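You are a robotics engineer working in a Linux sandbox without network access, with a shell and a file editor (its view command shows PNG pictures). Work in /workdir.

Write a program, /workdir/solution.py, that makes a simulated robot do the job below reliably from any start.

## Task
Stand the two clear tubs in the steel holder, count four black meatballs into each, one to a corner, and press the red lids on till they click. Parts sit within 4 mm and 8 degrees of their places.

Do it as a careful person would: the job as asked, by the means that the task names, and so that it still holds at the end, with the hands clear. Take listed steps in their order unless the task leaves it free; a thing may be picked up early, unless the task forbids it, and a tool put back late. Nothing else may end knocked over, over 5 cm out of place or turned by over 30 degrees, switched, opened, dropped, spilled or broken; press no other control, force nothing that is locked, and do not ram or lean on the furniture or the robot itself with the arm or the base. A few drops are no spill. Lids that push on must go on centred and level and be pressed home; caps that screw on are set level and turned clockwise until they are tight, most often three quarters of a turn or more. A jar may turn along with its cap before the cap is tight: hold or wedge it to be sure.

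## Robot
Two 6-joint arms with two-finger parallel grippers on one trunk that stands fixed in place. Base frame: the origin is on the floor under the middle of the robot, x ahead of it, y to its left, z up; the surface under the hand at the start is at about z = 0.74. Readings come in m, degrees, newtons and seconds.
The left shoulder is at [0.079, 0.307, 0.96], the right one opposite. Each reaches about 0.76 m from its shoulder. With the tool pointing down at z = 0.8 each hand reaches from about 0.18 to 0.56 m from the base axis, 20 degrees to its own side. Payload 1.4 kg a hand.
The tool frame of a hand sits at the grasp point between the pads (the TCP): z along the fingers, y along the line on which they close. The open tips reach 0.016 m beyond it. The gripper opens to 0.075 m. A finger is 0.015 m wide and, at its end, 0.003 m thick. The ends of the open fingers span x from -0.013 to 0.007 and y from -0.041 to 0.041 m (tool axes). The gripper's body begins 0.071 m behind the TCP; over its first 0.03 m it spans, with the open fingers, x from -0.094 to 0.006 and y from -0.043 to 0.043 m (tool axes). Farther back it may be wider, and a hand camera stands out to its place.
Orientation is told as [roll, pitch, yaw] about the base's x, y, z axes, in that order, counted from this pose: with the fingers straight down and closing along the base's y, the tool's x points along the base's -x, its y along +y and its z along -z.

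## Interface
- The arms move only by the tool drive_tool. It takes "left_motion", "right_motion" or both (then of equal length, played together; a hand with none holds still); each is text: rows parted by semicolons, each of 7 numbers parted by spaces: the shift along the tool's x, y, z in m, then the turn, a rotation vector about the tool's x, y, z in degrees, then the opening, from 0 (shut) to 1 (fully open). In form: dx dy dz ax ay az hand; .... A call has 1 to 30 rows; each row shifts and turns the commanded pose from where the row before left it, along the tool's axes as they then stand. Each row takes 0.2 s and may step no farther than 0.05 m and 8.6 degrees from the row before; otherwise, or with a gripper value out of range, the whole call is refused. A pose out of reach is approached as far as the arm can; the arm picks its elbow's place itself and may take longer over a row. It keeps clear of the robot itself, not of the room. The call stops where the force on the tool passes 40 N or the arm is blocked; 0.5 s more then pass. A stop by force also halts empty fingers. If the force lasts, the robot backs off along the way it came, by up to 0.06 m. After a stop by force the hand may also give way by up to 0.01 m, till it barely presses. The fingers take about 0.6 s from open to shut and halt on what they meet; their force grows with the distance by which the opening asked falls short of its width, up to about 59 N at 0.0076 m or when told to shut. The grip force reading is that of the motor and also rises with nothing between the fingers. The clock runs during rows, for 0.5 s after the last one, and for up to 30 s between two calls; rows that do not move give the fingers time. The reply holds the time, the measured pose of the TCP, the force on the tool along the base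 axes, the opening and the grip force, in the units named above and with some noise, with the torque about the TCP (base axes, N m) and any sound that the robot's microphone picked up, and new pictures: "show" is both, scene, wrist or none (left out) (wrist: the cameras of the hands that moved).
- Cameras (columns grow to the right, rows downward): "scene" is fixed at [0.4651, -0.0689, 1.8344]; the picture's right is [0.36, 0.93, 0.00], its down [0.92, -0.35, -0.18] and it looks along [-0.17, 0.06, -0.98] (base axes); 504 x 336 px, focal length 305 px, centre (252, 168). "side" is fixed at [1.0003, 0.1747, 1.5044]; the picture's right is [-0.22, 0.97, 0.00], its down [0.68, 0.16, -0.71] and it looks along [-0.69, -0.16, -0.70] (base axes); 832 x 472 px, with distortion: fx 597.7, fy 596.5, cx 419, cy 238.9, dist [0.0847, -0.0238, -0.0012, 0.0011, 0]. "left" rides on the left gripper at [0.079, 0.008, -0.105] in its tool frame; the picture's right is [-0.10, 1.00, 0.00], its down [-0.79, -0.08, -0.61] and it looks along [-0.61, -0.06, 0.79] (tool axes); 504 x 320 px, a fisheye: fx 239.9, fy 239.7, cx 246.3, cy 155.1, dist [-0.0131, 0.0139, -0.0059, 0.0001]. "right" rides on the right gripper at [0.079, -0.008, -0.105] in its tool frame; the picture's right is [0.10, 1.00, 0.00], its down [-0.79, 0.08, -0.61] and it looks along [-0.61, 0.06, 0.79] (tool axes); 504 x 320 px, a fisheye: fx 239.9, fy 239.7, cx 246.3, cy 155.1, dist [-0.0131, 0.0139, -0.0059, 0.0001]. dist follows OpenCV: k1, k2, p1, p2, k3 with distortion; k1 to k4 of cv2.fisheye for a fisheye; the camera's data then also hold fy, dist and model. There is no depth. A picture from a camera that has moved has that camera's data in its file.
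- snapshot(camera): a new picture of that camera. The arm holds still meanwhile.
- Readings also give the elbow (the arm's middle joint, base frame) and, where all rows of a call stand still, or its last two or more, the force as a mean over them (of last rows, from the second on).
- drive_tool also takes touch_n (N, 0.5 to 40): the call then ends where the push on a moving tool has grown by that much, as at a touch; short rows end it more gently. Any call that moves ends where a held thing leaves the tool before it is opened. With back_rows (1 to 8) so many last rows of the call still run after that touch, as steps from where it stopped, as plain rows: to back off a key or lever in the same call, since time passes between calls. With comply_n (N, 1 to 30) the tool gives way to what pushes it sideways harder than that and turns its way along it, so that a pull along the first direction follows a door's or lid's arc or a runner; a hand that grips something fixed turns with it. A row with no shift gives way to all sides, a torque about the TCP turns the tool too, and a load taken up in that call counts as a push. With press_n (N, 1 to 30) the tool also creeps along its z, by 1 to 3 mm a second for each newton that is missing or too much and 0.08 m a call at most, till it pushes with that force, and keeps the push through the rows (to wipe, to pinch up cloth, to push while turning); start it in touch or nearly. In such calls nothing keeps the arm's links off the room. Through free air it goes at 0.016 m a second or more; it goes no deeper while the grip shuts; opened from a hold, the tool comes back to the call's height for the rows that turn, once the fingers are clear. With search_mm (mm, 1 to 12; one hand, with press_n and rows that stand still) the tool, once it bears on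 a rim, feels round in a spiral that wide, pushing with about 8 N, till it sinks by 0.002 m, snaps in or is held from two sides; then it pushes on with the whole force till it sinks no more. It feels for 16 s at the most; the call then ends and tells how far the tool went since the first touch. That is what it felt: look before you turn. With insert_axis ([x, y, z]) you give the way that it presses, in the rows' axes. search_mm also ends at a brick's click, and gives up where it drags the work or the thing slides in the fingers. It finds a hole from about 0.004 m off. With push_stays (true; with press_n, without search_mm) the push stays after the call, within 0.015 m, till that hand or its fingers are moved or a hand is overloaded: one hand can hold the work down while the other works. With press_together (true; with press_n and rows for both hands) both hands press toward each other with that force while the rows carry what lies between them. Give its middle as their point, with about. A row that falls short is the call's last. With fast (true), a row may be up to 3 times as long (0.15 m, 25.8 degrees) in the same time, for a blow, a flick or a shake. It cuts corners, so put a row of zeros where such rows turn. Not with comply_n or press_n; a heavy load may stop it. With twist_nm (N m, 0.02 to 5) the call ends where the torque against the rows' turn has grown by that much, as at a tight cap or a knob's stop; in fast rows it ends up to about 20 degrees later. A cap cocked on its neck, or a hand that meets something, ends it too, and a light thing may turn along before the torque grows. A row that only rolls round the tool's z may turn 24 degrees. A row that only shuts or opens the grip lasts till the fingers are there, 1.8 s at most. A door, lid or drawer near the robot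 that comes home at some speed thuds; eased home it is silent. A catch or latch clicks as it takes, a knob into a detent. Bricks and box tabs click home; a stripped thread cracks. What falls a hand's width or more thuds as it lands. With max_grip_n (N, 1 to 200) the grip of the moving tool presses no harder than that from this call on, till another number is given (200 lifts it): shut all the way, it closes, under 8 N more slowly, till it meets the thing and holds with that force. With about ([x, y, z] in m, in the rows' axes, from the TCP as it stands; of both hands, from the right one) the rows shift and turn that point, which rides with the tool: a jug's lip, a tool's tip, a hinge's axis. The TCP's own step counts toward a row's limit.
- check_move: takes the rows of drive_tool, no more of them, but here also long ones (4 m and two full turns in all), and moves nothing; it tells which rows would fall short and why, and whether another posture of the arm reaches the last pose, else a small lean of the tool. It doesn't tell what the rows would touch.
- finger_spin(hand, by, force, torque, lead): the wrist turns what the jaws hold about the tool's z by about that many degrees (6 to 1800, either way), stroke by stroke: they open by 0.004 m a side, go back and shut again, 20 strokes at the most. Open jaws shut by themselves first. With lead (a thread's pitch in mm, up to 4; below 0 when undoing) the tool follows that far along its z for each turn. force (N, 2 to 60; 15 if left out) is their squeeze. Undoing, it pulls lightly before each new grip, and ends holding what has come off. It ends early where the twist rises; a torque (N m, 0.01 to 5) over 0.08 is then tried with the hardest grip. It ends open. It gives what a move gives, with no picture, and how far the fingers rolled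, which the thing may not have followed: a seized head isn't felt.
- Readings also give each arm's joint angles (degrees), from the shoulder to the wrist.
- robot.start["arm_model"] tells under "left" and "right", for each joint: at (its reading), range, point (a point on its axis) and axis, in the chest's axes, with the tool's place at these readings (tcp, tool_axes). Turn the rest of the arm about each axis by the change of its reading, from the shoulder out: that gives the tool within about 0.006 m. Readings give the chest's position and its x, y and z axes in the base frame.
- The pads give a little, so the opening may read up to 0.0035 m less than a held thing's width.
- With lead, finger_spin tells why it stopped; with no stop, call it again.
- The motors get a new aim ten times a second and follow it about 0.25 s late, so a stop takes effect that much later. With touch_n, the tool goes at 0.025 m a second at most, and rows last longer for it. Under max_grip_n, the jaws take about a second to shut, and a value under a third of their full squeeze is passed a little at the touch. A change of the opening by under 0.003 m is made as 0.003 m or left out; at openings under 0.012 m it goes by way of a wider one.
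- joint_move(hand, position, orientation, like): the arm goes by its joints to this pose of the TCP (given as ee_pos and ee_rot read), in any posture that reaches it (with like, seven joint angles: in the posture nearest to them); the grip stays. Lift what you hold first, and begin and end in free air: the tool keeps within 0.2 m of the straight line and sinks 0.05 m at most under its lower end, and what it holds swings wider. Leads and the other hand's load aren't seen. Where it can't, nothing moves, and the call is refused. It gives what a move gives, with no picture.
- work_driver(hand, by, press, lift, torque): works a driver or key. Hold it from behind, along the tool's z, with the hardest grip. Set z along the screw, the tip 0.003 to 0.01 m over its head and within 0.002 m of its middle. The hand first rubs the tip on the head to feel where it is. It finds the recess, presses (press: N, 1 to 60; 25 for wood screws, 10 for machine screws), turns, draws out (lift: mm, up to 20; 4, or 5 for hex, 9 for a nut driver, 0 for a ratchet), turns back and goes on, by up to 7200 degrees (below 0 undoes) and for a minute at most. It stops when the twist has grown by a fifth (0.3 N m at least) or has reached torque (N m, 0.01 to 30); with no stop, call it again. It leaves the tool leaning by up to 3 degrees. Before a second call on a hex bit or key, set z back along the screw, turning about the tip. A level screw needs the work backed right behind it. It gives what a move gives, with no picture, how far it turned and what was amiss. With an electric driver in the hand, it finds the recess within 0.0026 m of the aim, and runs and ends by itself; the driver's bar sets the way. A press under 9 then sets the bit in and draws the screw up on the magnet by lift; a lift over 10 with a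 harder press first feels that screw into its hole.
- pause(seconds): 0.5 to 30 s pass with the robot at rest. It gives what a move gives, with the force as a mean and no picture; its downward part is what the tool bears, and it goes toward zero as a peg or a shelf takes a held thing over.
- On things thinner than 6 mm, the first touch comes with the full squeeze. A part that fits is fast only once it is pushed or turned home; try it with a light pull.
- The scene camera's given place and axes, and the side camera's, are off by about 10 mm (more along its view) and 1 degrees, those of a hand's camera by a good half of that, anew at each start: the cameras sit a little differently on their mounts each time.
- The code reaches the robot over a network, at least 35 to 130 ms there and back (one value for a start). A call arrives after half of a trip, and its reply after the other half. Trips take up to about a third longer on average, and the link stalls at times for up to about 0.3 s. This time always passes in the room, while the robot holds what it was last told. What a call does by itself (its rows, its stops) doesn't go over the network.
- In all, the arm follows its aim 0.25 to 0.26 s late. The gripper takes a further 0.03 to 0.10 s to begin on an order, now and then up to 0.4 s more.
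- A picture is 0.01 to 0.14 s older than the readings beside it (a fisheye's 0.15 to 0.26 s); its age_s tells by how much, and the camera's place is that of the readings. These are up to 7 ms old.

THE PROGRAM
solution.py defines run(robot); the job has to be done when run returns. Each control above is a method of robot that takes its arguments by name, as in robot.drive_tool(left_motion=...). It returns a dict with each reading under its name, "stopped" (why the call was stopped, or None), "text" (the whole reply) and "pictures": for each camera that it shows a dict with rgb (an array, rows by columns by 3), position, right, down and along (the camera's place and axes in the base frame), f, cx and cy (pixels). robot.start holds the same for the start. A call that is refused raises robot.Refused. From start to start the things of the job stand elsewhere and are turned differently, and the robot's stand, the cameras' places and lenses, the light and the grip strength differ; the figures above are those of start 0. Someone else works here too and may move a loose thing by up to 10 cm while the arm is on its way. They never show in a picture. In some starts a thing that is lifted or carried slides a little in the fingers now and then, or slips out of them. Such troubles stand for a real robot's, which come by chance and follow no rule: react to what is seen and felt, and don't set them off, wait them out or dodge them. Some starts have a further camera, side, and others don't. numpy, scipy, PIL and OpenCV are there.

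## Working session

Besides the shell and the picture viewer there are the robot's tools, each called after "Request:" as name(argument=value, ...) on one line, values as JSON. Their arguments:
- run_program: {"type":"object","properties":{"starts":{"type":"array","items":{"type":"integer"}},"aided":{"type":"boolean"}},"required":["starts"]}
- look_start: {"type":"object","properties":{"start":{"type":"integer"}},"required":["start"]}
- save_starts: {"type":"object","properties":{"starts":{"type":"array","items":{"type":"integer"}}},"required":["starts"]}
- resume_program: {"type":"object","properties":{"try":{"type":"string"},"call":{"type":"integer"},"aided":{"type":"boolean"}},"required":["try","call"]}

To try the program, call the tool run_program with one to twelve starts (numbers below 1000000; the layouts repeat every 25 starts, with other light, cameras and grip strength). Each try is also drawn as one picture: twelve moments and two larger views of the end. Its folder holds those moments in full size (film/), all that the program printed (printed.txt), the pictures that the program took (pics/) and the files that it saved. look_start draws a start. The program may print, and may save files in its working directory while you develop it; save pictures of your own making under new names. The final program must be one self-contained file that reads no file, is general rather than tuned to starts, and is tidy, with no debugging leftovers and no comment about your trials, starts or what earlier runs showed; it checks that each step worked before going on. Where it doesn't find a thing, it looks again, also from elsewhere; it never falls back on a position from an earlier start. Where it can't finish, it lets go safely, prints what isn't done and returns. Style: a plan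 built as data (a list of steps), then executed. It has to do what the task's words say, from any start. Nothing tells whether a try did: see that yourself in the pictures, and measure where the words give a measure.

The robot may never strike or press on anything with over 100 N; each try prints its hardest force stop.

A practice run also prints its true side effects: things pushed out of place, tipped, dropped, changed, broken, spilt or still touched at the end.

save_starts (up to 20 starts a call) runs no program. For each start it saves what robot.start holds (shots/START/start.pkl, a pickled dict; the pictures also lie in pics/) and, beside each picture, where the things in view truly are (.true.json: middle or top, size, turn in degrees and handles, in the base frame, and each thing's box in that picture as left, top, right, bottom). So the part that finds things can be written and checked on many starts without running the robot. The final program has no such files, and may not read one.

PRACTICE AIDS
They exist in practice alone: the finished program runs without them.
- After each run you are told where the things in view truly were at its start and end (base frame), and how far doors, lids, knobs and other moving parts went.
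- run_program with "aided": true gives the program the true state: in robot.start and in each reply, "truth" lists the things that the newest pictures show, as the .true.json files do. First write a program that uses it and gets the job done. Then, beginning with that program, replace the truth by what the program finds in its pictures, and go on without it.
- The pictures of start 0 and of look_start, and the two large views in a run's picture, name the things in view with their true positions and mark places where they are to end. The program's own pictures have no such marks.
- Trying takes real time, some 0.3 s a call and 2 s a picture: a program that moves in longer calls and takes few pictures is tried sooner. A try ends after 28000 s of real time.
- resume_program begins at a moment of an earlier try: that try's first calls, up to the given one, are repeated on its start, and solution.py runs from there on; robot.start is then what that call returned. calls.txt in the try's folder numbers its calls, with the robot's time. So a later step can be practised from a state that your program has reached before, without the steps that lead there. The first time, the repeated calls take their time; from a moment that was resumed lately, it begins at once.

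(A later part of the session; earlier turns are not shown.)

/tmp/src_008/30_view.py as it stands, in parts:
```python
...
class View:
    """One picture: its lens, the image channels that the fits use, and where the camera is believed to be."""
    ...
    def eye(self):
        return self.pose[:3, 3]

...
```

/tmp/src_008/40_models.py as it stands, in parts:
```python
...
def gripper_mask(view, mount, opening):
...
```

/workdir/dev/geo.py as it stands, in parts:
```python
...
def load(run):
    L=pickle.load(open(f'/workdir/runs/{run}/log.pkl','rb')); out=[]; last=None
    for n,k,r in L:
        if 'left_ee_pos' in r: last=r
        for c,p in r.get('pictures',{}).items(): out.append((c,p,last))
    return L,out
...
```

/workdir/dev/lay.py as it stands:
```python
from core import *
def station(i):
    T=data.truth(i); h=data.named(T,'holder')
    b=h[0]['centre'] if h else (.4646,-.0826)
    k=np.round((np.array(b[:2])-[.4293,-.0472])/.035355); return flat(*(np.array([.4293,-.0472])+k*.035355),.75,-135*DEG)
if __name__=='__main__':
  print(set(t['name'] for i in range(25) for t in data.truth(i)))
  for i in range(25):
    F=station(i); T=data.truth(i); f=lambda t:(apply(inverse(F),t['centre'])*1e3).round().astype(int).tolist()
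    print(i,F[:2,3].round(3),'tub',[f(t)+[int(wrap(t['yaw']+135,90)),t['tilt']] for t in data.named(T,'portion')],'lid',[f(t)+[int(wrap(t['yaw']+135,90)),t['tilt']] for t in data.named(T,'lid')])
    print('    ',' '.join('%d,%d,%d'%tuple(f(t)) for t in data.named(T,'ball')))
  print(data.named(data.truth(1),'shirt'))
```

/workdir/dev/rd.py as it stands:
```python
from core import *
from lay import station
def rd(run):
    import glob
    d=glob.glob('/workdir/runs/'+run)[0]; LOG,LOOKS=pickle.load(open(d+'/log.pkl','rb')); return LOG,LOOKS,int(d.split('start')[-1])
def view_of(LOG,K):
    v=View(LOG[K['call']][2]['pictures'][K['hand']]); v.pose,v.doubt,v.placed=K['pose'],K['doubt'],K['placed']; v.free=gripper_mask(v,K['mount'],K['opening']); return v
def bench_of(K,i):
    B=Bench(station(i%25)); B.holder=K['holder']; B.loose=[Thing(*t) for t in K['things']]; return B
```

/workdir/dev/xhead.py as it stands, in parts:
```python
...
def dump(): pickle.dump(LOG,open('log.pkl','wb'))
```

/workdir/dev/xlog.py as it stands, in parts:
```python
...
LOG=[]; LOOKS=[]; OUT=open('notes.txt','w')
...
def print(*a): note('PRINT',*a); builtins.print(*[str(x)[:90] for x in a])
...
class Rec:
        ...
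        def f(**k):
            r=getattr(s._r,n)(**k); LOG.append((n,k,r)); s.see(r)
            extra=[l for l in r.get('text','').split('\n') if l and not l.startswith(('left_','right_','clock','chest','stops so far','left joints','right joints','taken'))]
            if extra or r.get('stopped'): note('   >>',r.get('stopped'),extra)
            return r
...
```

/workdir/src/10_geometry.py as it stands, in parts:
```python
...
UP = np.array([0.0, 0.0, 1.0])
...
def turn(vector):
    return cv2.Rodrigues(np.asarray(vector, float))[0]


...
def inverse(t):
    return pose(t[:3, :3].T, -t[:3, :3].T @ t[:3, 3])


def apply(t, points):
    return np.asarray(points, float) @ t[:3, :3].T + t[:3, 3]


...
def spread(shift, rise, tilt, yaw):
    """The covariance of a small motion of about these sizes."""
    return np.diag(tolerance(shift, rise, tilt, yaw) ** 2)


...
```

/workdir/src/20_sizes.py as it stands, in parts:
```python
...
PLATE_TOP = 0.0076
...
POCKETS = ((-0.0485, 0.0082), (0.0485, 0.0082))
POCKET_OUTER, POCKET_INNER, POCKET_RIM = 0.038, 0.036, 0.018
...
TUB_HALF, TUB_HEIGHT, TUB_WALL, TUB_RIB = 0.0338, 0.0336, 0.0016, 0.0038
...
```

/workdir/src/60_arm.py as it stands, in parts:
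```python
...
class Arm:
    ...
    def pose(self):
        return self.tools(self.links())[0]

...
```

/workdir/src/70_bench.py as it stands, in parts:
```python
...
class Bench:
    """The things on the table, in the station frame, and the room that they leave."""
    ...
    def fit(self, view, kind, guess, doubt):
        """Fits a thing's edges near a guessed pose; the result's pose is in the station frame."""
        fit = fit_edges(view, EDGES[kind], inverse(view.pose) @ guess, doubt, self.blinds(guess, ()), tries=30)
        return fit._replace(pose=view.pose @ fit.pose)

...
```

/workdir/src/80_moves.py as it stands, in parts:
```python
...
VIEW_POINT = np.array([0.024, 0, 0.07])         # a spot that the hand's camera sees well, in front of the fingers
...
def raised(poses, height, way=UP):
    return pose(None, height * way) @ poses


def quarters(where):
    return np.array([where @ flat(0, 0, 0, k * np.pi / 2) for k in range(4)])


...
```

```bash
cd /workdir; cat dev/xlog.py dev/xlid.py dev/xresume.py dev/smoke.py dev/mk; ls dev runs
```

```text
import pickle, traceback, time, builtins
LOG=[]; LOOKS=[]; OUT=open('notes.txt','w')
U=np.array([1e3,1e3,1e3,57.3,57.3,57.3])
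np.set_printoptions(precision=1,suppress=True,linewidth=250)
def note(*a): builtins.print('[%d]'%(len(LOG)-1),*a,file=OUT,flush=True)
def print(*a): note('PRINT',*a); builtins.print(*[str(x)[:90] for x in a])
NAMES={'tub':'portion','lid':'lid','ball':'ball'}
class Rec:
    def __init__(s,r): s.seen={}; s._r=r; s.start=r.start; s.Refused=r.Refused; s.truth=[]; s.F=None; LOG.append(('start',{},r.start)); s.see(r.start)
    def see(s,r):
        if r.get('truth'):
            s.watch(r['truth'])
            s.truth=r['truth']; h=[t for t in s.truth if 'holder' in t['name']]
            if h and s.F is None:
                k=np.round((np.array(h[0]['centre'][:2])-[.4293,-.0472])/.035355); s.F=flat(*(np.array([.4293,-.0472])+k*.035355),.75,-135*DEG)
    def watch(s,T):
        old=s.seen
        for t in T:
            if 'holder' in t['name'] or 'shirt' in t['name'] or 'board' in t['name']:
                o=old.get(t['name']); c=np.array(t['centre'])
                if o is None or np.abs(o-c).max()>.0025:
                    old[t['name']]=c
                    if o is not None: note('MOVED',t['name'],(c-o)*1e3,t.get('yaw'))
    def local(s): return [(t['name'],apply(inverse(s.F),t['centre']),t.get('yaw',0)+135,t.get('tilt',0)) for t in s.truth] if s.F is not None else []
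    def err(s,kind,where):
        c=apply(where,[0,0,{'tub':.0168,'lid':.0123,'ball':0}[kind]]); T=[t for t in s.local() if NAMES[kind] in t[0]]
        if not T: return ''
        t=min(T,key=lambda t:np.linalg.norm(t[1]-c))
        return 'err %s'%((c-t[1])*1e3)+('' if kind=='ball' else ' yaw %.1f tilt %.1f/%d'%(wrap(yaw_of(where)/DEG-t[2],90),tilt_of(where)/DEG,t[3]))
    def __getattr__(s,n):
        def f(**k):
            r=getattr(s._r,n)(**k); LOG.append((n,k,r)); s.see(r)
            extra=[l for l in r.get('text','').split('\n') if l and not l.startswith(('left_','right_','clock','chest','stops so far','left joints','right joints','taken'))]
            if extra or r.get('stopped'): note('   >>',r.get('stopped'),extra)
            return r
        return f
def after(cls,name,fn):
    old=getattr(cls,name)
    def new(self,*a,**k):
        n=len(LOG); out=old(self,*a,**k); fn(self,out,len(LOG)-n,*a,**k); return out
    setattr(cls,name,new)
def before(cls,name,fn):
    old=getattr(cls,name)
    def new(self,*a,**k): fn(self,*a,**k); return old(self,*a,**k)
    setattr(cls,name,new)
def mm(p): return (np.asarray(p)[:3,3]*1e3).round().astype(int).tolist()
R=None; LAST={}
def _look(w,view,n,arm,*a):
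    f=LAST.get('fit')
    note('look',arm.hand[0],'%.2f/%d'%(f.support,f.count) if f else 'UNPLACED','local',six_of(inverse(arm.pose)@inverse(arm.local)@arm.pose)*U,('held '+R.err(arm.held.kind,arm.pose@arm.hold)+' in %s'%(six_of(arm.hold)[:3]*1e3)) if arm.held else '')
    LOOKS.append(dict(call=len(LOG)-1,hand=arm.hand,pose=view.pose,doubt=view.doubt,placed=view.placed,mount=arm.mount,opening=arm.opening,held=arm.held and arm.held.kind,hold=arm.hold,truth=R.local(),holder=w.bench.holder,tool=arm.pose,tubs=[p.tub and p.tub.pose for p in w.bench.pockets],things=[(t.kind,t.pose,t.score) for t in w.bench.things()]))
after(Worker,'look',_look)
after(Bench,'register',lambda b,out,n,view:LAST.update(fit=out))
after(Bench,'refresh',lambda b,out,n,view,target,span,kinds:note('  shown',['%s %.2f %s'%(t.kind,t.score,R.err(t.kind,t.pose)) if t is target else '%s%s'%(t.kind,mm(t.pose)[:2]) for t in out]))
after(Bench,'take_stock',lambda b,out,n,*a:note('stock',['%s%s%.2f'%(t.kind,mm(t.pose)[:2],t.score) for t in b.loose]))
after(Worker,'trim',lambda w,out,n,arm,goal,*a:note('  trim',n,out,arm.miss(goal)*U))
after(Worker,'glide',lambda w,out,n,arm,goal,*a,**k:note('  glide',arm.miss(goal)*U,'F',arm.force))
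after(Worker,'travel',lambda w,out,n,arm,end,**k:note('  travel',n,mm(arm.pose),(end-arm.links())/DEG))
def _grasp(w,g,n,things,arms,target):
    if g:
        t=g.thing.pose@g.hold; note('grasp',g.arm.hand,g.thing.kind,mm(g.thing.pose),'cost %.1f open %d lean %d yaw %d'%(g.cost,g.opening*1e3,np.arccos(-t[2,2])/DEG,np.arctan2(t[1,1],t[0,1])/DEG))
    else: note('no grasp',len(things))
after(Worker,'best_grasp',_grasp)
after(Arm,'set_fingers',lambda a,out,n,opening,*x,**k:note('  fingers %.1f -> %.1f %.1fN'%(opening*1e3,a.opening*1e3,a.reply[a.hand+'_grasp_force'])))
after(Arm,'find_mount',lambda a,out,n:note('mount',out))
after(Arm,'push',lambda a,out,n,goal,force,*x:note('  push',force,'miss',a.miss(goal)*U,'F',a.force))
after(Worker,'inspect',lambda w,out,n,arm,p:note('inspect',p.tub and R.err('tub',p.tub.pose),{k:(v*1e3).round(1).tolist() for k,v in enumerate(p.balls.values())},p.tub and [((t[1]-p.tub.pose[:3,3])*1e3).round().astype(int).tolist() for t in R.local() if 'ball' in t[0] and np.linalg.norm(t[1][:2]-p.tub.pose[:2,3])<.045]))
before(Worker,'do',lambda w,step:note('=====',step.text,'cpu %d'%time.process_time()))
after(Arm,'press',lambda a,out,n,force:note('  press',force,out,'F',a.force))
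_run=run
def run(robot):
    global R
    R=Rec(robot)
    try: _run(R)
    except Exception: note(traceback.format_exc()); raise
    finally: pickle.dump((LOG,LOOKS),open('log.pkl','wb'))

def experiment(w):
    pocket=w.bench.pockets[0]; rng=np.random.default_rng(1)
    arm=w.fetch("lid",pocket.rim())
    def rel():
        L=R.local(); p=pocket.tub.pose[:3,3]
        lid=min([t for t in L if 'lid' in t[0]],key=lambda t:np.linalg.norm(t[1]-p)); tub=min([t for t in L if 'portion' in t[0]],key=lambda t:np.linalg.norm(t[1]-p))
        return '%s z%.0f y%d t%d|%s t%d F%s'%(((lid[1]-tub[1])[:2]*1e3),lid[1][2]*1e3-12.3-41.2,wrap(lid[2]-tub[2],90),lid[3],(tub[1][:2]-POCKETS[0])*1e3,tub[3],arm.force.round().astype(int))
    for trial in range(24):
        variant=trial%3
        tilt,h,far={0:(7,.0015,-.0035),1:(7,-.0005,-.0045),2:(5,.0005,-.003)}[variant]
        rim=w.bench.seat(pocket)@flat(*rng.uniform(-.0007,.0007,2),TUB_HEIGHT+rng.uniform(-.0007,.0007),rng.uniform(-.5,.5)*DEG)
        way=np.r_[rng.choice([-1,1],2),0]
        ends=quarters(rim); end=ends[w.pick_pose(arm,ends@inverse(arm.hold),.042)]
        def goal(shift,tilt,height): return rim@pose(turn(tilt*DEG*unit(np.cross(UP,way))),shift*way+height*UP)@inverse(rim)@end@inverse(arm.hold)
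        try:
            w.bring(arm,lambda:goal(.004,tilt,.010),CLOSELY*[1,1,.6,.7,.7,.45]); a=rel()
            w.glide(arm,goal(.004,tilt,h),.03,free=False); b=rel()
            w.glide(arm,goal(far,tilt,h),.02,free=False); c=rel()
            w.glide(arm,goal(far-.0005,0,-.005),.015,free=False); d=rel()
            arm.push(goal(far+.001,0,-.005),-7*UP); e=rel()
            note('TRIAL',trial,variant,way[:2].astype(int),'\n   ',a,'\n   ',b,'\n   ',c,'\n   ',d,'\n   ',e,arm.clicked)
            if arm.clicked: break
            arm.relax(); w.glide(arm,raised(arm.pose,.02),.04)
        except Setback as s: note('TRIAL setback',s)

import zlib,base64,io
class _U(pickle.Unpickler):
    def find_class(s,m,n): return globals()[n] if m=='oldsol' else super().find_class(m,n)
def restore(robot):
    S=_U(io.BytesIO(zlib.decompress(base64.b64decode(STATE)))).load(); now=robot.start
    fake=dict(rgb=np.zeros((8,8,3)),f=100,cx=4,cy=4,right=[1,0,0],down=[0,1,0],along=[0,0,1],position=[0,0,0])
    robot.start=dict(S['start'],pictures={c:fake for c in S['cams']}); robot.see(robot.start); robot.see(now)
    w=Worker(robot); w.__dict__.update(S['worker']); w.bench=Bench(S['bench']['station']); w.bench.__dict__.update(S['bench']); w.bench.pile_gaps=w.bench.pile_gaps.astype(float)
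    for a,d in zip(w.arms,S['arms']): a.__dict__.update(d); a.read(now)
    w.active=None if S['active'] is None else w.arms[S['active']]
    return w
def _run(robot):
    w=restore(robot)
    if 'experiment' in globals(): return experiment(w)
    for step in PLAN: w.do(step)
    w.withdraw()
    for step in PLAN:
        if not w.state(step)[0]: print("not done:", step.text)
# replays the nearest logged reply: only to shake out Python errors
import sys,pickle,glob,runpy,os,numpy as np
from scipy.spatial.transform import Rotation as Ro
LOG=pickle.load(open(glob.glob('/workdir/runs/'+sys.argv[1])[0]+'/log.pkl','rb'))[0]; N=int(sys.argv[2])
D=np.diag([-1.,1,-1])
def T(r,h): return np.array(r[h+'_ee_pos']),Ro.from_euler('xyz',r[h+'_ee_rot'],degrees=True).as_matrix()@D
class Done(BaseException): pass
class Robot:
    class Refused(Exception): pass
    start=LOG[0][2]; n=0
    def __init__(s): s.c={h:T(s.start,h) for h in('left','right')}; s.L={h:[(T(r,h),r) for n,k,r in LOG[:185] if h+'_motion' in k] for h in s.c}; s.w={'left':.075,'right':.075}
    def joint_move(s,hand,position,orientation,like):
        s.c[hand]=np.array(position),Ro.from_euler('xyz',orientation,degrees=True).as_matrix()@D; return s.start
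    def snapshot(s,camera): return [r for n,k,r in LOG if n=='snapshot' and k['camera']==camera][0]
    def drive_tool(s,**k):
        s.n+=1
        if s.n>N: raise Done
        h='left' if 'left_motion' in k else 'right'; p,R=s.c[h]
        for row in k[h+'_motion'].split(';'):
            v=np.array(row.split(),float); assert np.isfinite(v).all() and np.linalg.norm(v[:3])<=.05 and np.linalg.norm(v[3:6])<=8.6; p=p+R@v[:3]; R=R@Ro.from_rotvec(v[3:6],degrees=True).as_matrix()
        s.c[h]=p,R
        C=[x for x in s.L[h] if 'show' not in k or h in x[1]['pictures']] or [((p,R),s.start)]
        t,r=min(C,key=lambda x:np.linalg.norm(x[0][0]-p)+.03*np.linalg.norm(x[0][1]-R)+abs(x[1][h+'_gripper_width']-v[6]*.075)*(1 if v[6] else 0)+(0.03*(x[1][h+'_grasp_force']<3) if not v[6] else 0))
        return dict(r,stopped=None)
os.makedirs('/tmp/smoke',exist_ok=True); os.chdir('/tmp/smoke')
try: runpy.run_path('/workdir/solution.py')['run'](Robot())
except Done: print('cut')
#!/bin/sh
cd /workdir; cat src/[0-9]*.py "$@" > solution.py; python dev/lint.py; python -c "import solution"
dev:
arm_err.py
ballf.npy
ballset.py
cache.py
cmdx.py
core.py
data.py
drops.py
ed.py
fit0.py
fit_fingers.py
fit_shelf.py
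fit_station.py
fit_tub.py
fixed.pkl
fric.py
geo.py
jt.py
jt2.py
jt3.py
jt4.py
lay.py
lidlog.py
lint.py
mk
p4.py
p5.py
poses.py
rd.py
show.py
smoke.py
state.py
t_ball.py
t_ball2.py
t_ball3.py
t_ball4.py
t_find.py
t_plan.py
t_stock.py
t_tub.py
t_tub2.py
tr.py
tubset.py
v1.py
v2.py
v3.py
v4.py
v5.py
views.pkl
x1.py
x2.py
x3.py
x4.py
x5.py
xhead.py
xlib.py
xlid.py
xlog.py
xresume.py

runs:
003_start6
004_start1
004_start16
004_start7
005_start16
006_start16
006_start7
007_start16
008_start16
010_start101
010_start113
011_start100
012_start102
012_start103
012_start126
012_start138
013_start102
```

```bash
cd /workdir; cat dev/t_ball4.py dev/ballset.py | cut -c1-260; grep -l search_mm dev/*.py; grep -A5 TRIAL runs/013_start102/notes.txt | tail -22 | cut -c1-200; cat dev/ed.py; cat dev/tubset.py | cut -c1-260
```

```text
import numpy as np
from scipy.optimize import minimize
np.set_printoptions(precision=2,suppress=True,linewidth=200)
R=np.load('ballf.npy'); y=R[:,2]<.011; ok=y|(R[:,2]>.02); R,y=R[ok],y[ok]; F=R[:,6:]
outline,o2,olive,rel,red,un,un2,q,bright,con=F.T
def fit(X,names):
    X=np.c_[X,np.ones(len(X))]; s=X.std(0)+1e-9; s[-1]=1
    f=lambda w:np.logaddexp(0,-(2*y-1)*(X/s@w)).sum()+.05*(w[:-1]**2).sum()
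    w=minimize(f,np.zeros(X.shape[1])).x; z=X/s@w; print(names,w/s,'loss %.1f'%f(w),'err',((z>0)&~y).sum(),((z<0)&y).sum()); return z
cl=np.clip
fit(np.c_[outline],'outline'); fit(np.c_[o2],'o2')
fit(np.c_[outline,cl(rel,-.01,.05)],'outline rel'); fit(np.c_[o2,cl(rel,-.01,.05)],'o2 rel');fit(np.c_[o2,cl(olive,-.02,.03)],'o2 olive')
fit(np.c_[o2,outline,cl(rel,-.01,.05),cl(olive,-.02,.03)],'o2 outline rel olive')
z=fit(np.c_[(o2+outline)/2,cl(rel,0,.04)+cl(olive,-.02,.02),np.maximum(-1.2-bright,0)],'mix')
for c in range(3):
    m=R[:,0]==c; print(c,np.percentile(z[m&y],[0,2,10,50]),np.sort(z[m&~y])[-8:])
print(np.c_[R[:,:6]*[1,1,1e3,1,1e3,1e3],F,z][(z>1)&~y])
from rd import *
import glob
S=[]
for d in sorted(glob.glob('/workdir/runs/0*')):
    try: LOG,LOOKS,s=rd(d.split('/')[-1])
    except Exception as e: continue
    if not LOOKS or 'truth' not in LOOKS[0] or 'mount' not in LOOKS[0]: continue
    n=0
    for K in LOOKS: K.setdefault('tool',K['pose']@inverse(K['mount']))
    for K in LOOKS:
        if not K['placed'] or K['held'] or not K['truth']: continue
        eye=K['pose'][:3,3]; B=[t[1] for t in K['truth'] if 'ball' in t[0]]
        if not any(np.linalg.norm(b-K['tool'][:3,3])<.085 for b in B): continue
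        v=view_of(LOG,K)
        near=[b for b in B if np.linalg.norm(b-eye)<.23 and v.sees(b+outline_points('ball')*.6).all() and -unit(b-eye)[2]>.45]
        if near: S.append(dict(run=d[-12:],call=K['call'],pic={k:x for k,x in LOG[K['call']][2]['pictures'][K['hand']].items()},pose=K['pose'],doubt=K['doubt'],mount=K['mount'],opening=K['opening'],balls=near,all=B,tool=K['tool'])); n+=1
    print(d[-12:],n)
pickle.dump(S,open('/tmp/ballset.pkl','wb'))
    [0. 0.] z-4 y0 t1|[-0.2  0.6] t0 F[ 6 -2  0] 
    [0. 0.] z-5 y0 t1|[-0.2  0.6] t0 F[ 1 -1 11] False
--
[163] TRIAL setback a pose on the way is out of reach
[164]   travel 1 [-53, 13, 96] [-0.2  0.3 -1.1  0.5 -0.1 -0.3]
[164] look r 0.63/148 local [-3.8  2.7  0.6 -0.9 -0.9 -0.4] held err [-3.3 -3.2  6.9] yaw -0.3 tilt 6.5/6 in [ 4.9 -0.  26.2]
[165]   glide [-4.7  1.7  8.6  0.6  1.3 -0.3] F [-1.1 -0.9  3.5]
[165] look r 0.82/131 local [-1.2  0.7 -1.  -0.2  0.3  0. ] held err [-1.2 -1.   0.7] yaw -0.3 tilt 5.3/6 in [ 5.1  0.1 26.2]
[169]   trim 4 True [ 0.2  0.   0.5  0.4 -0.   0. ]
--
[174] TRIAL 20 2 [-1  1] 
    [-3.5  4.9] z9 y0 t6|[-0.2  0.6] t0 F[-2  0  1] 
    [-4.9  6.4] z3 y0 t5|[-0.2  0.6] t0 F[-5  2  1] 
    [0.  1.4] z3 y1 t5|[ 1.2 -0.8] t0 F[-5  1 -1] 
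    [0.7 0.7] z-4 y0 t1|[ 1.9 -1.5] t0 F[-5  2  0] 
    [0.7 0.7] z-4 y0 t1|[ 1.9 -1.5] t0 F[ 4 -1  7] False
--
[177] TRIAL setback the holder is not where it was seen
[177] TRIAL setback a pose on the way is out of reach
[178]   travel 1 [-46, 4, 103] [ 0.   0.3  0.6 -0.3  0.1  0.1]
[178] look r UNPLACED local [0. 0. 0. 0. 0. 0.] held err [ 6.2 -1.1 -5.6] yaw 0.2 tilt 5.5/7 in [ 5.1  0.1 26.2]
[178] TRIAL setback the holder is not where it was seen
def sub(f,a,b,n=1):
    f='/workdir/'+f; s=open(f).read(); assert s.count(a)>=1,(f,a); assert n==0 or s.count(a)==n,(f,a,s.count(a)); open(f,'w').write(s.replace(a,b))
def between(f,a,b,new):
    f='/workdir/'+f; s=open(f).read(); i=s.index(a); j=s.index(b,i) if b else len(s); open(f,'w').write(s[:i]+new+s[j:])
ARM,BENCH,MOVES,JOB,FIND,MODELS,SIZES,XLOG='src/60_arm.py','src/70_bench.py','src/80_moves.py','src/90_job.py','src/50_find.py','src/40_models.py','src/20_sizes.py','dev/xlog.py'
from rd import *
import glob
S=[]
for d in sorted(glob.glob('/workdir/runs/0*')):
    try: LOG,LOOKS,s=rd(d.split('/')[-1])
    except Exception as e: continue
    for K in LOOKS:
        if K.get('held')!='tub' or not K.get('truth') or not K['placed'] or 'mount' not in K: continue
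        tool=K['pose']@inverse(K['mount']); t=min((t for t in K['truth'] if 'portion' in t[0]),key=lambda t:np.linalg.norm(t[1]-tool[:3,3]))
        S.append(dict(run=d[-12:],call=K['call'],pic=LOG[K['call']][2]['pictures'][K['hand']],pose=K['pose'],doubt=K['doubt'],mount=K['mount'],opening=K['opening'],hold=K['hold'],true=t,tool=tool))
pickle.dump(S,open('/tmp/tubset.pkl','wb')); print(len(S))
```

```bash
cd /workdir/dev; cat rd.py | cut -c1-220; cat > seatset.py <<'EOF'
from rd import *
import glob
S=[]
for d in sorted(glob.glob('/workdir/runs/0*')):
    try: LOG,LOOKS,s=rd(d.split('/')[-1])
    except Exception as e: continue
    if not LOOKS or 'truth' not in LOOKS[0] or 'mount' not in LOOKS[0]: continue
    for K in LOOKS:
        if K.get('held') or not K.get('truth') or not K['placed']: continue
        tool=K['pose']@inverse(K['mount'])
        for k,p in enumerate(POCKETS):
            c=np.r_[p,.0244]; vp=apply(tool,VIEW_POINT)
            if np.linalg.norm(vp-c)>.025: continue
            T=[t for t in K['truth'] if 'portion' in t[0] and np.linalg.norm(t[1][:2]-c[:2])<.02]
            if any('lid' in t[0] and np.linalg.norm(t[1][:2]-c[:2])<.03 for t in K['truth']): continue
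            S.append(dict(run=d[-12:],call=K['call'],pic=LOG[K['call']][2]['pictures'][K['hand']],pose=K['pose'],doubt=K['doubt'],mount=K['mount'],opening=K['opening'],true=T and T[0],tool=tool,k=k,balls=[t[1] for t in K['truth'] if 'ball' in t[0] and np.linalg.norm(t[1][:2]-c[:2])<.04]))
pickle.dump(S,open('/tmp/seatset.pkl','wb')); print(len(S),sum(not s['true'] for s in S))
EOF
OMP_NUM_THREADS=1 python seatset.py
cat > t_seat.py <<'EOF'
from rd import *
np.set_printoptions(precision=2,suppress=True,linewidth=200)
S=pickle.load(open('/tmp/seatset.pkl','rb')); b=Bench(np.eye(4))
tilt=np.arcsin((POCKET_RIM-PLATE_TOP)/(2*TUB_HALF))
for s in S:
    if len(s['balls'])>1: continue
    v=View(s['pic']); v.free=gripper_mask(v,s['mount'],s['opening']); v.pose,v.doubt=s['pose'],s['doubt']
    seat=b.seat(b.pockets[s['k']]); H=[seat]+[q@pose(turn([0,-tilt,0]),(.003,0,.0052)) for q in quarters(seat)]+[raised(seat,.0104)]
    F=[b.fit(v,'tub',h,spread(.001,.0005,.5,1.)) for h in H]
    E=b.fit(v,'tub',b.seat(b.pockets[1-s['k']]),spread(.001,.0005,.5,1.))
    print(s['run'][-3:],s['call'],s['true'] and ((s['true'][1]-seat[:3,3]-.0168*UP)*1e3).round(0),s['true'] and s['true'][3],np.array([f.support for f in F]),np.array([f.score for f in F]).round(),'other %.2f/%d'%(E.support,E.count))
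EOF
OMP_NUM_THREADS=1 python t_seat.py
```

```text
from core import *
from lay import station
def rd(run):
    import glob
    d=glob.glob('/workdir/runs/'+run)[0]; LOG,LOOKS=pickle.load(open(d+'/log.pkl','rb')); return LOG,LOOKS,int(d.split('start')[-1])
def view_of(LOG,K):
    v=View(LOG[K['call']][2]['pictures'][K['hand']]); v.pose,v.doubt,v.placed=K['pose'],K['doubt'],K['placed']; v.free=gripper_mask(v,K['mount'],K['opening']); return v
def bench_of(K,i):
    B=Bench(station(i%25)); B.holder=K['holder']; B.loose=[Thing(*t) for t in K['things']]; return B
69 14
t16 31 [ 2. -0.  1.] 0 [0.64 0.47 0.53 0.47 0.42 0.46] [114.  83.  75.  65.  73.  84.] other 0.23/58
t16 48 [0. 1. 1.] 0 [0.61 0.47 0.5  0.44 0.4  0.47] [89. 76. 68. 73. 56. 73.] other 0.58/55
t16 60 [ 2. -0.  1.] 0 [0.42 0.4  0.29 0.29 0.39 0.3 ] [56. 60. 33. 47. 45. 46.] other 0.00/0
t16 108 [0. 1. 1.] 0 [0.57 0.4  0.43 0.41 0.42 0.39] [77. 39. 66. 46. 61. 56.] other 0.44/67
101 24 [1. 1. 1.] 0 [0.57 0.42 0.45 0.37 0.44 0.42] [93. 57. 86. 43. 69. 73.] other 0.29/69
101 89 [0. 1. 1.] 0 [0.58 0.52 0.49 0.4  0.43 0.46] [75. 59. 67. 44. 80. 64.] other 0.28/69
113 66 [] [] [0.14 0.17 0.23 0.14 0.19 0.24] [12. 19. 23. 13. 22. 34.] other 0.24/87
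113 67 [] [] [0.2  0.19 0.26 0.19 0.2  0.2 ] [24. 26. 34. 25. 26. 31.] other 0.15/41
113 68 [] [] [0.31 0.26 0.29 0.3  0.35 0.47] [30. 30. 32. 32. 44. 38.] other 0.20/62
113 70 [] [] [0.28 0.22 0.26 0.22 0.26 0.27] [36. 31. 33. 26. 28. 34.] other 0.21/70
113 153 [] [] [0.24 0.23 0.23 0.19 0.26 0.27] [23. 27. 24. 22. 22. 34.] other 0.39/48
113 155 [] [] [0.23 0.19 0.24 0.23 0.28 0.24] [20. 21. 26. 21. 28. 27.] other 0.24/77
113 156 [] [] [0.29 0.21 0.19 0.22 0.28 0.2 ] [30. 28. 21. 30. 36. 28.] other 0.20/27
113 157 [] [] [0.27 0.24 0.25 0.24 0.22 0.17] [38. 31. 37. 27. 30. 23.] other 0.16/78
113 159 [] [] [0.36 0.28 0.34 0.33 0.38 0.24] [41. 42. 39. 42. 55. 22.] other 0.21/53
113 203 [ 7. -4. 20.] 44 [0.27 0.2  0.27 0.21 0.2  0.19] [34. 21. 36. 26. 26. 29.] other 0.20/66
113 204 [ 9.  2. 20.] 45 [0.22 0.23 0.15 0.23 0.2  0.19] [21. 24. 15. 31. 23. 23.] other 0.35/25
113 205 [ 9.  2. 20.] 45 [0.26 0.27 0.29 0.26 0.27 0.28] [26. 32. 28. 33. 30. 35.] other 0.25/27
113 209 [] [] [0.25 0.25 0.23 0.22 0.29 0.22] [22. 30. 25. 25. 27. 27.] other 0.47/44
113 210 [] [] [0.16 0.14 0.19 0.15 0.21 0.19] [14. 16. 20. 15. 26. 28.] other 0.24/78
113 211 [] [] [0.27 0.22 0.23 0.26 0.27 0.27] [23. 25. 25. 26. 25. 31.] other 0.16/90
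113 212 [ 9.  2. 20.] 45 [0.2  0.22 0.18 0.22 0.21 0.21] [19. 26. 18. 28. 25. 28.] other 0.23/27
113 213 [ 9.  2. 20.] 45 [0.26 0.24 0.23 0.2  0.19 0.17] [35. 29. 32. 24. 20. 27.] other 0.14/78
113 215 [] [] [0.26 0.27 0.28 0.29 0.35 0.29] [30. 42. 29. 36. 39. 41.] other 0.19/68
113 216 [] [] [0.29 0.23 0.21 0.28 0.27 0.25] [42. 26. 24. 32. 34. 31.] other 0.22/81
102 24 [-0.  1.  1.] 0 [0.66 0.51 0.47 0.47 0.46 0.45] [105.  61.  85.  55.  72.  70.] other 0.20/73
102 41 [0. 1. 1.] 0 [0.7  0.45 0.59 0.52 0.64 0.67] [106.  81.  90.  98.  85. 127.] other 0.73/57
102 53 [-0.  1.  1.] 0 [0.56 0.51 0.53 0.51 0.5  0.35] [68. 69. 85. 54. 73. 33.] other 0.49/56
102 101 [0. 1. 1.] 0 [0.65 0.51 0.6  0.58 0.58 0.52] [80. 80. 95. 73. 92. 62.] other 0.63/34
126 26 [-0.  1.  1.] 0 [0.61 0.44 0.45 0.4  0.56 0.49] [96. 59. 74. 43. 97. 83.] other 0.25/69
126 52 [-1.  1.  1.] 0 [0.79 0.51 0.45 0.46 0.52 0.35] [124.  73.  64.  55.  90.  59.] other 0.60/71
126 72 [-0.  1.  1.] 0 [0.63 0.43 0.49 0.45 0.45 0.46] [100.  66.  83.  49.  64.  72.] other 0.63/69
126 123 [-1.  1.  1.] 0 [0.64 0.44 0.46 0.56 0.51 0.51] [104.  60.  86.  64.  76.  76.] other 0.58/73
138 95 [8. 0. 6.] 9 [0.58 0.55 0.38 0.5  0.51 0.5 ] [83. 81. 47. 80. 79. 80.] other 0.37/54
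138 111 [9. 2. 6.] 10 [0.47 0.51 0.4  0.43 0.41 0.53] [64. 87. 45. 64. 46. 82.] other 0.39/27
```

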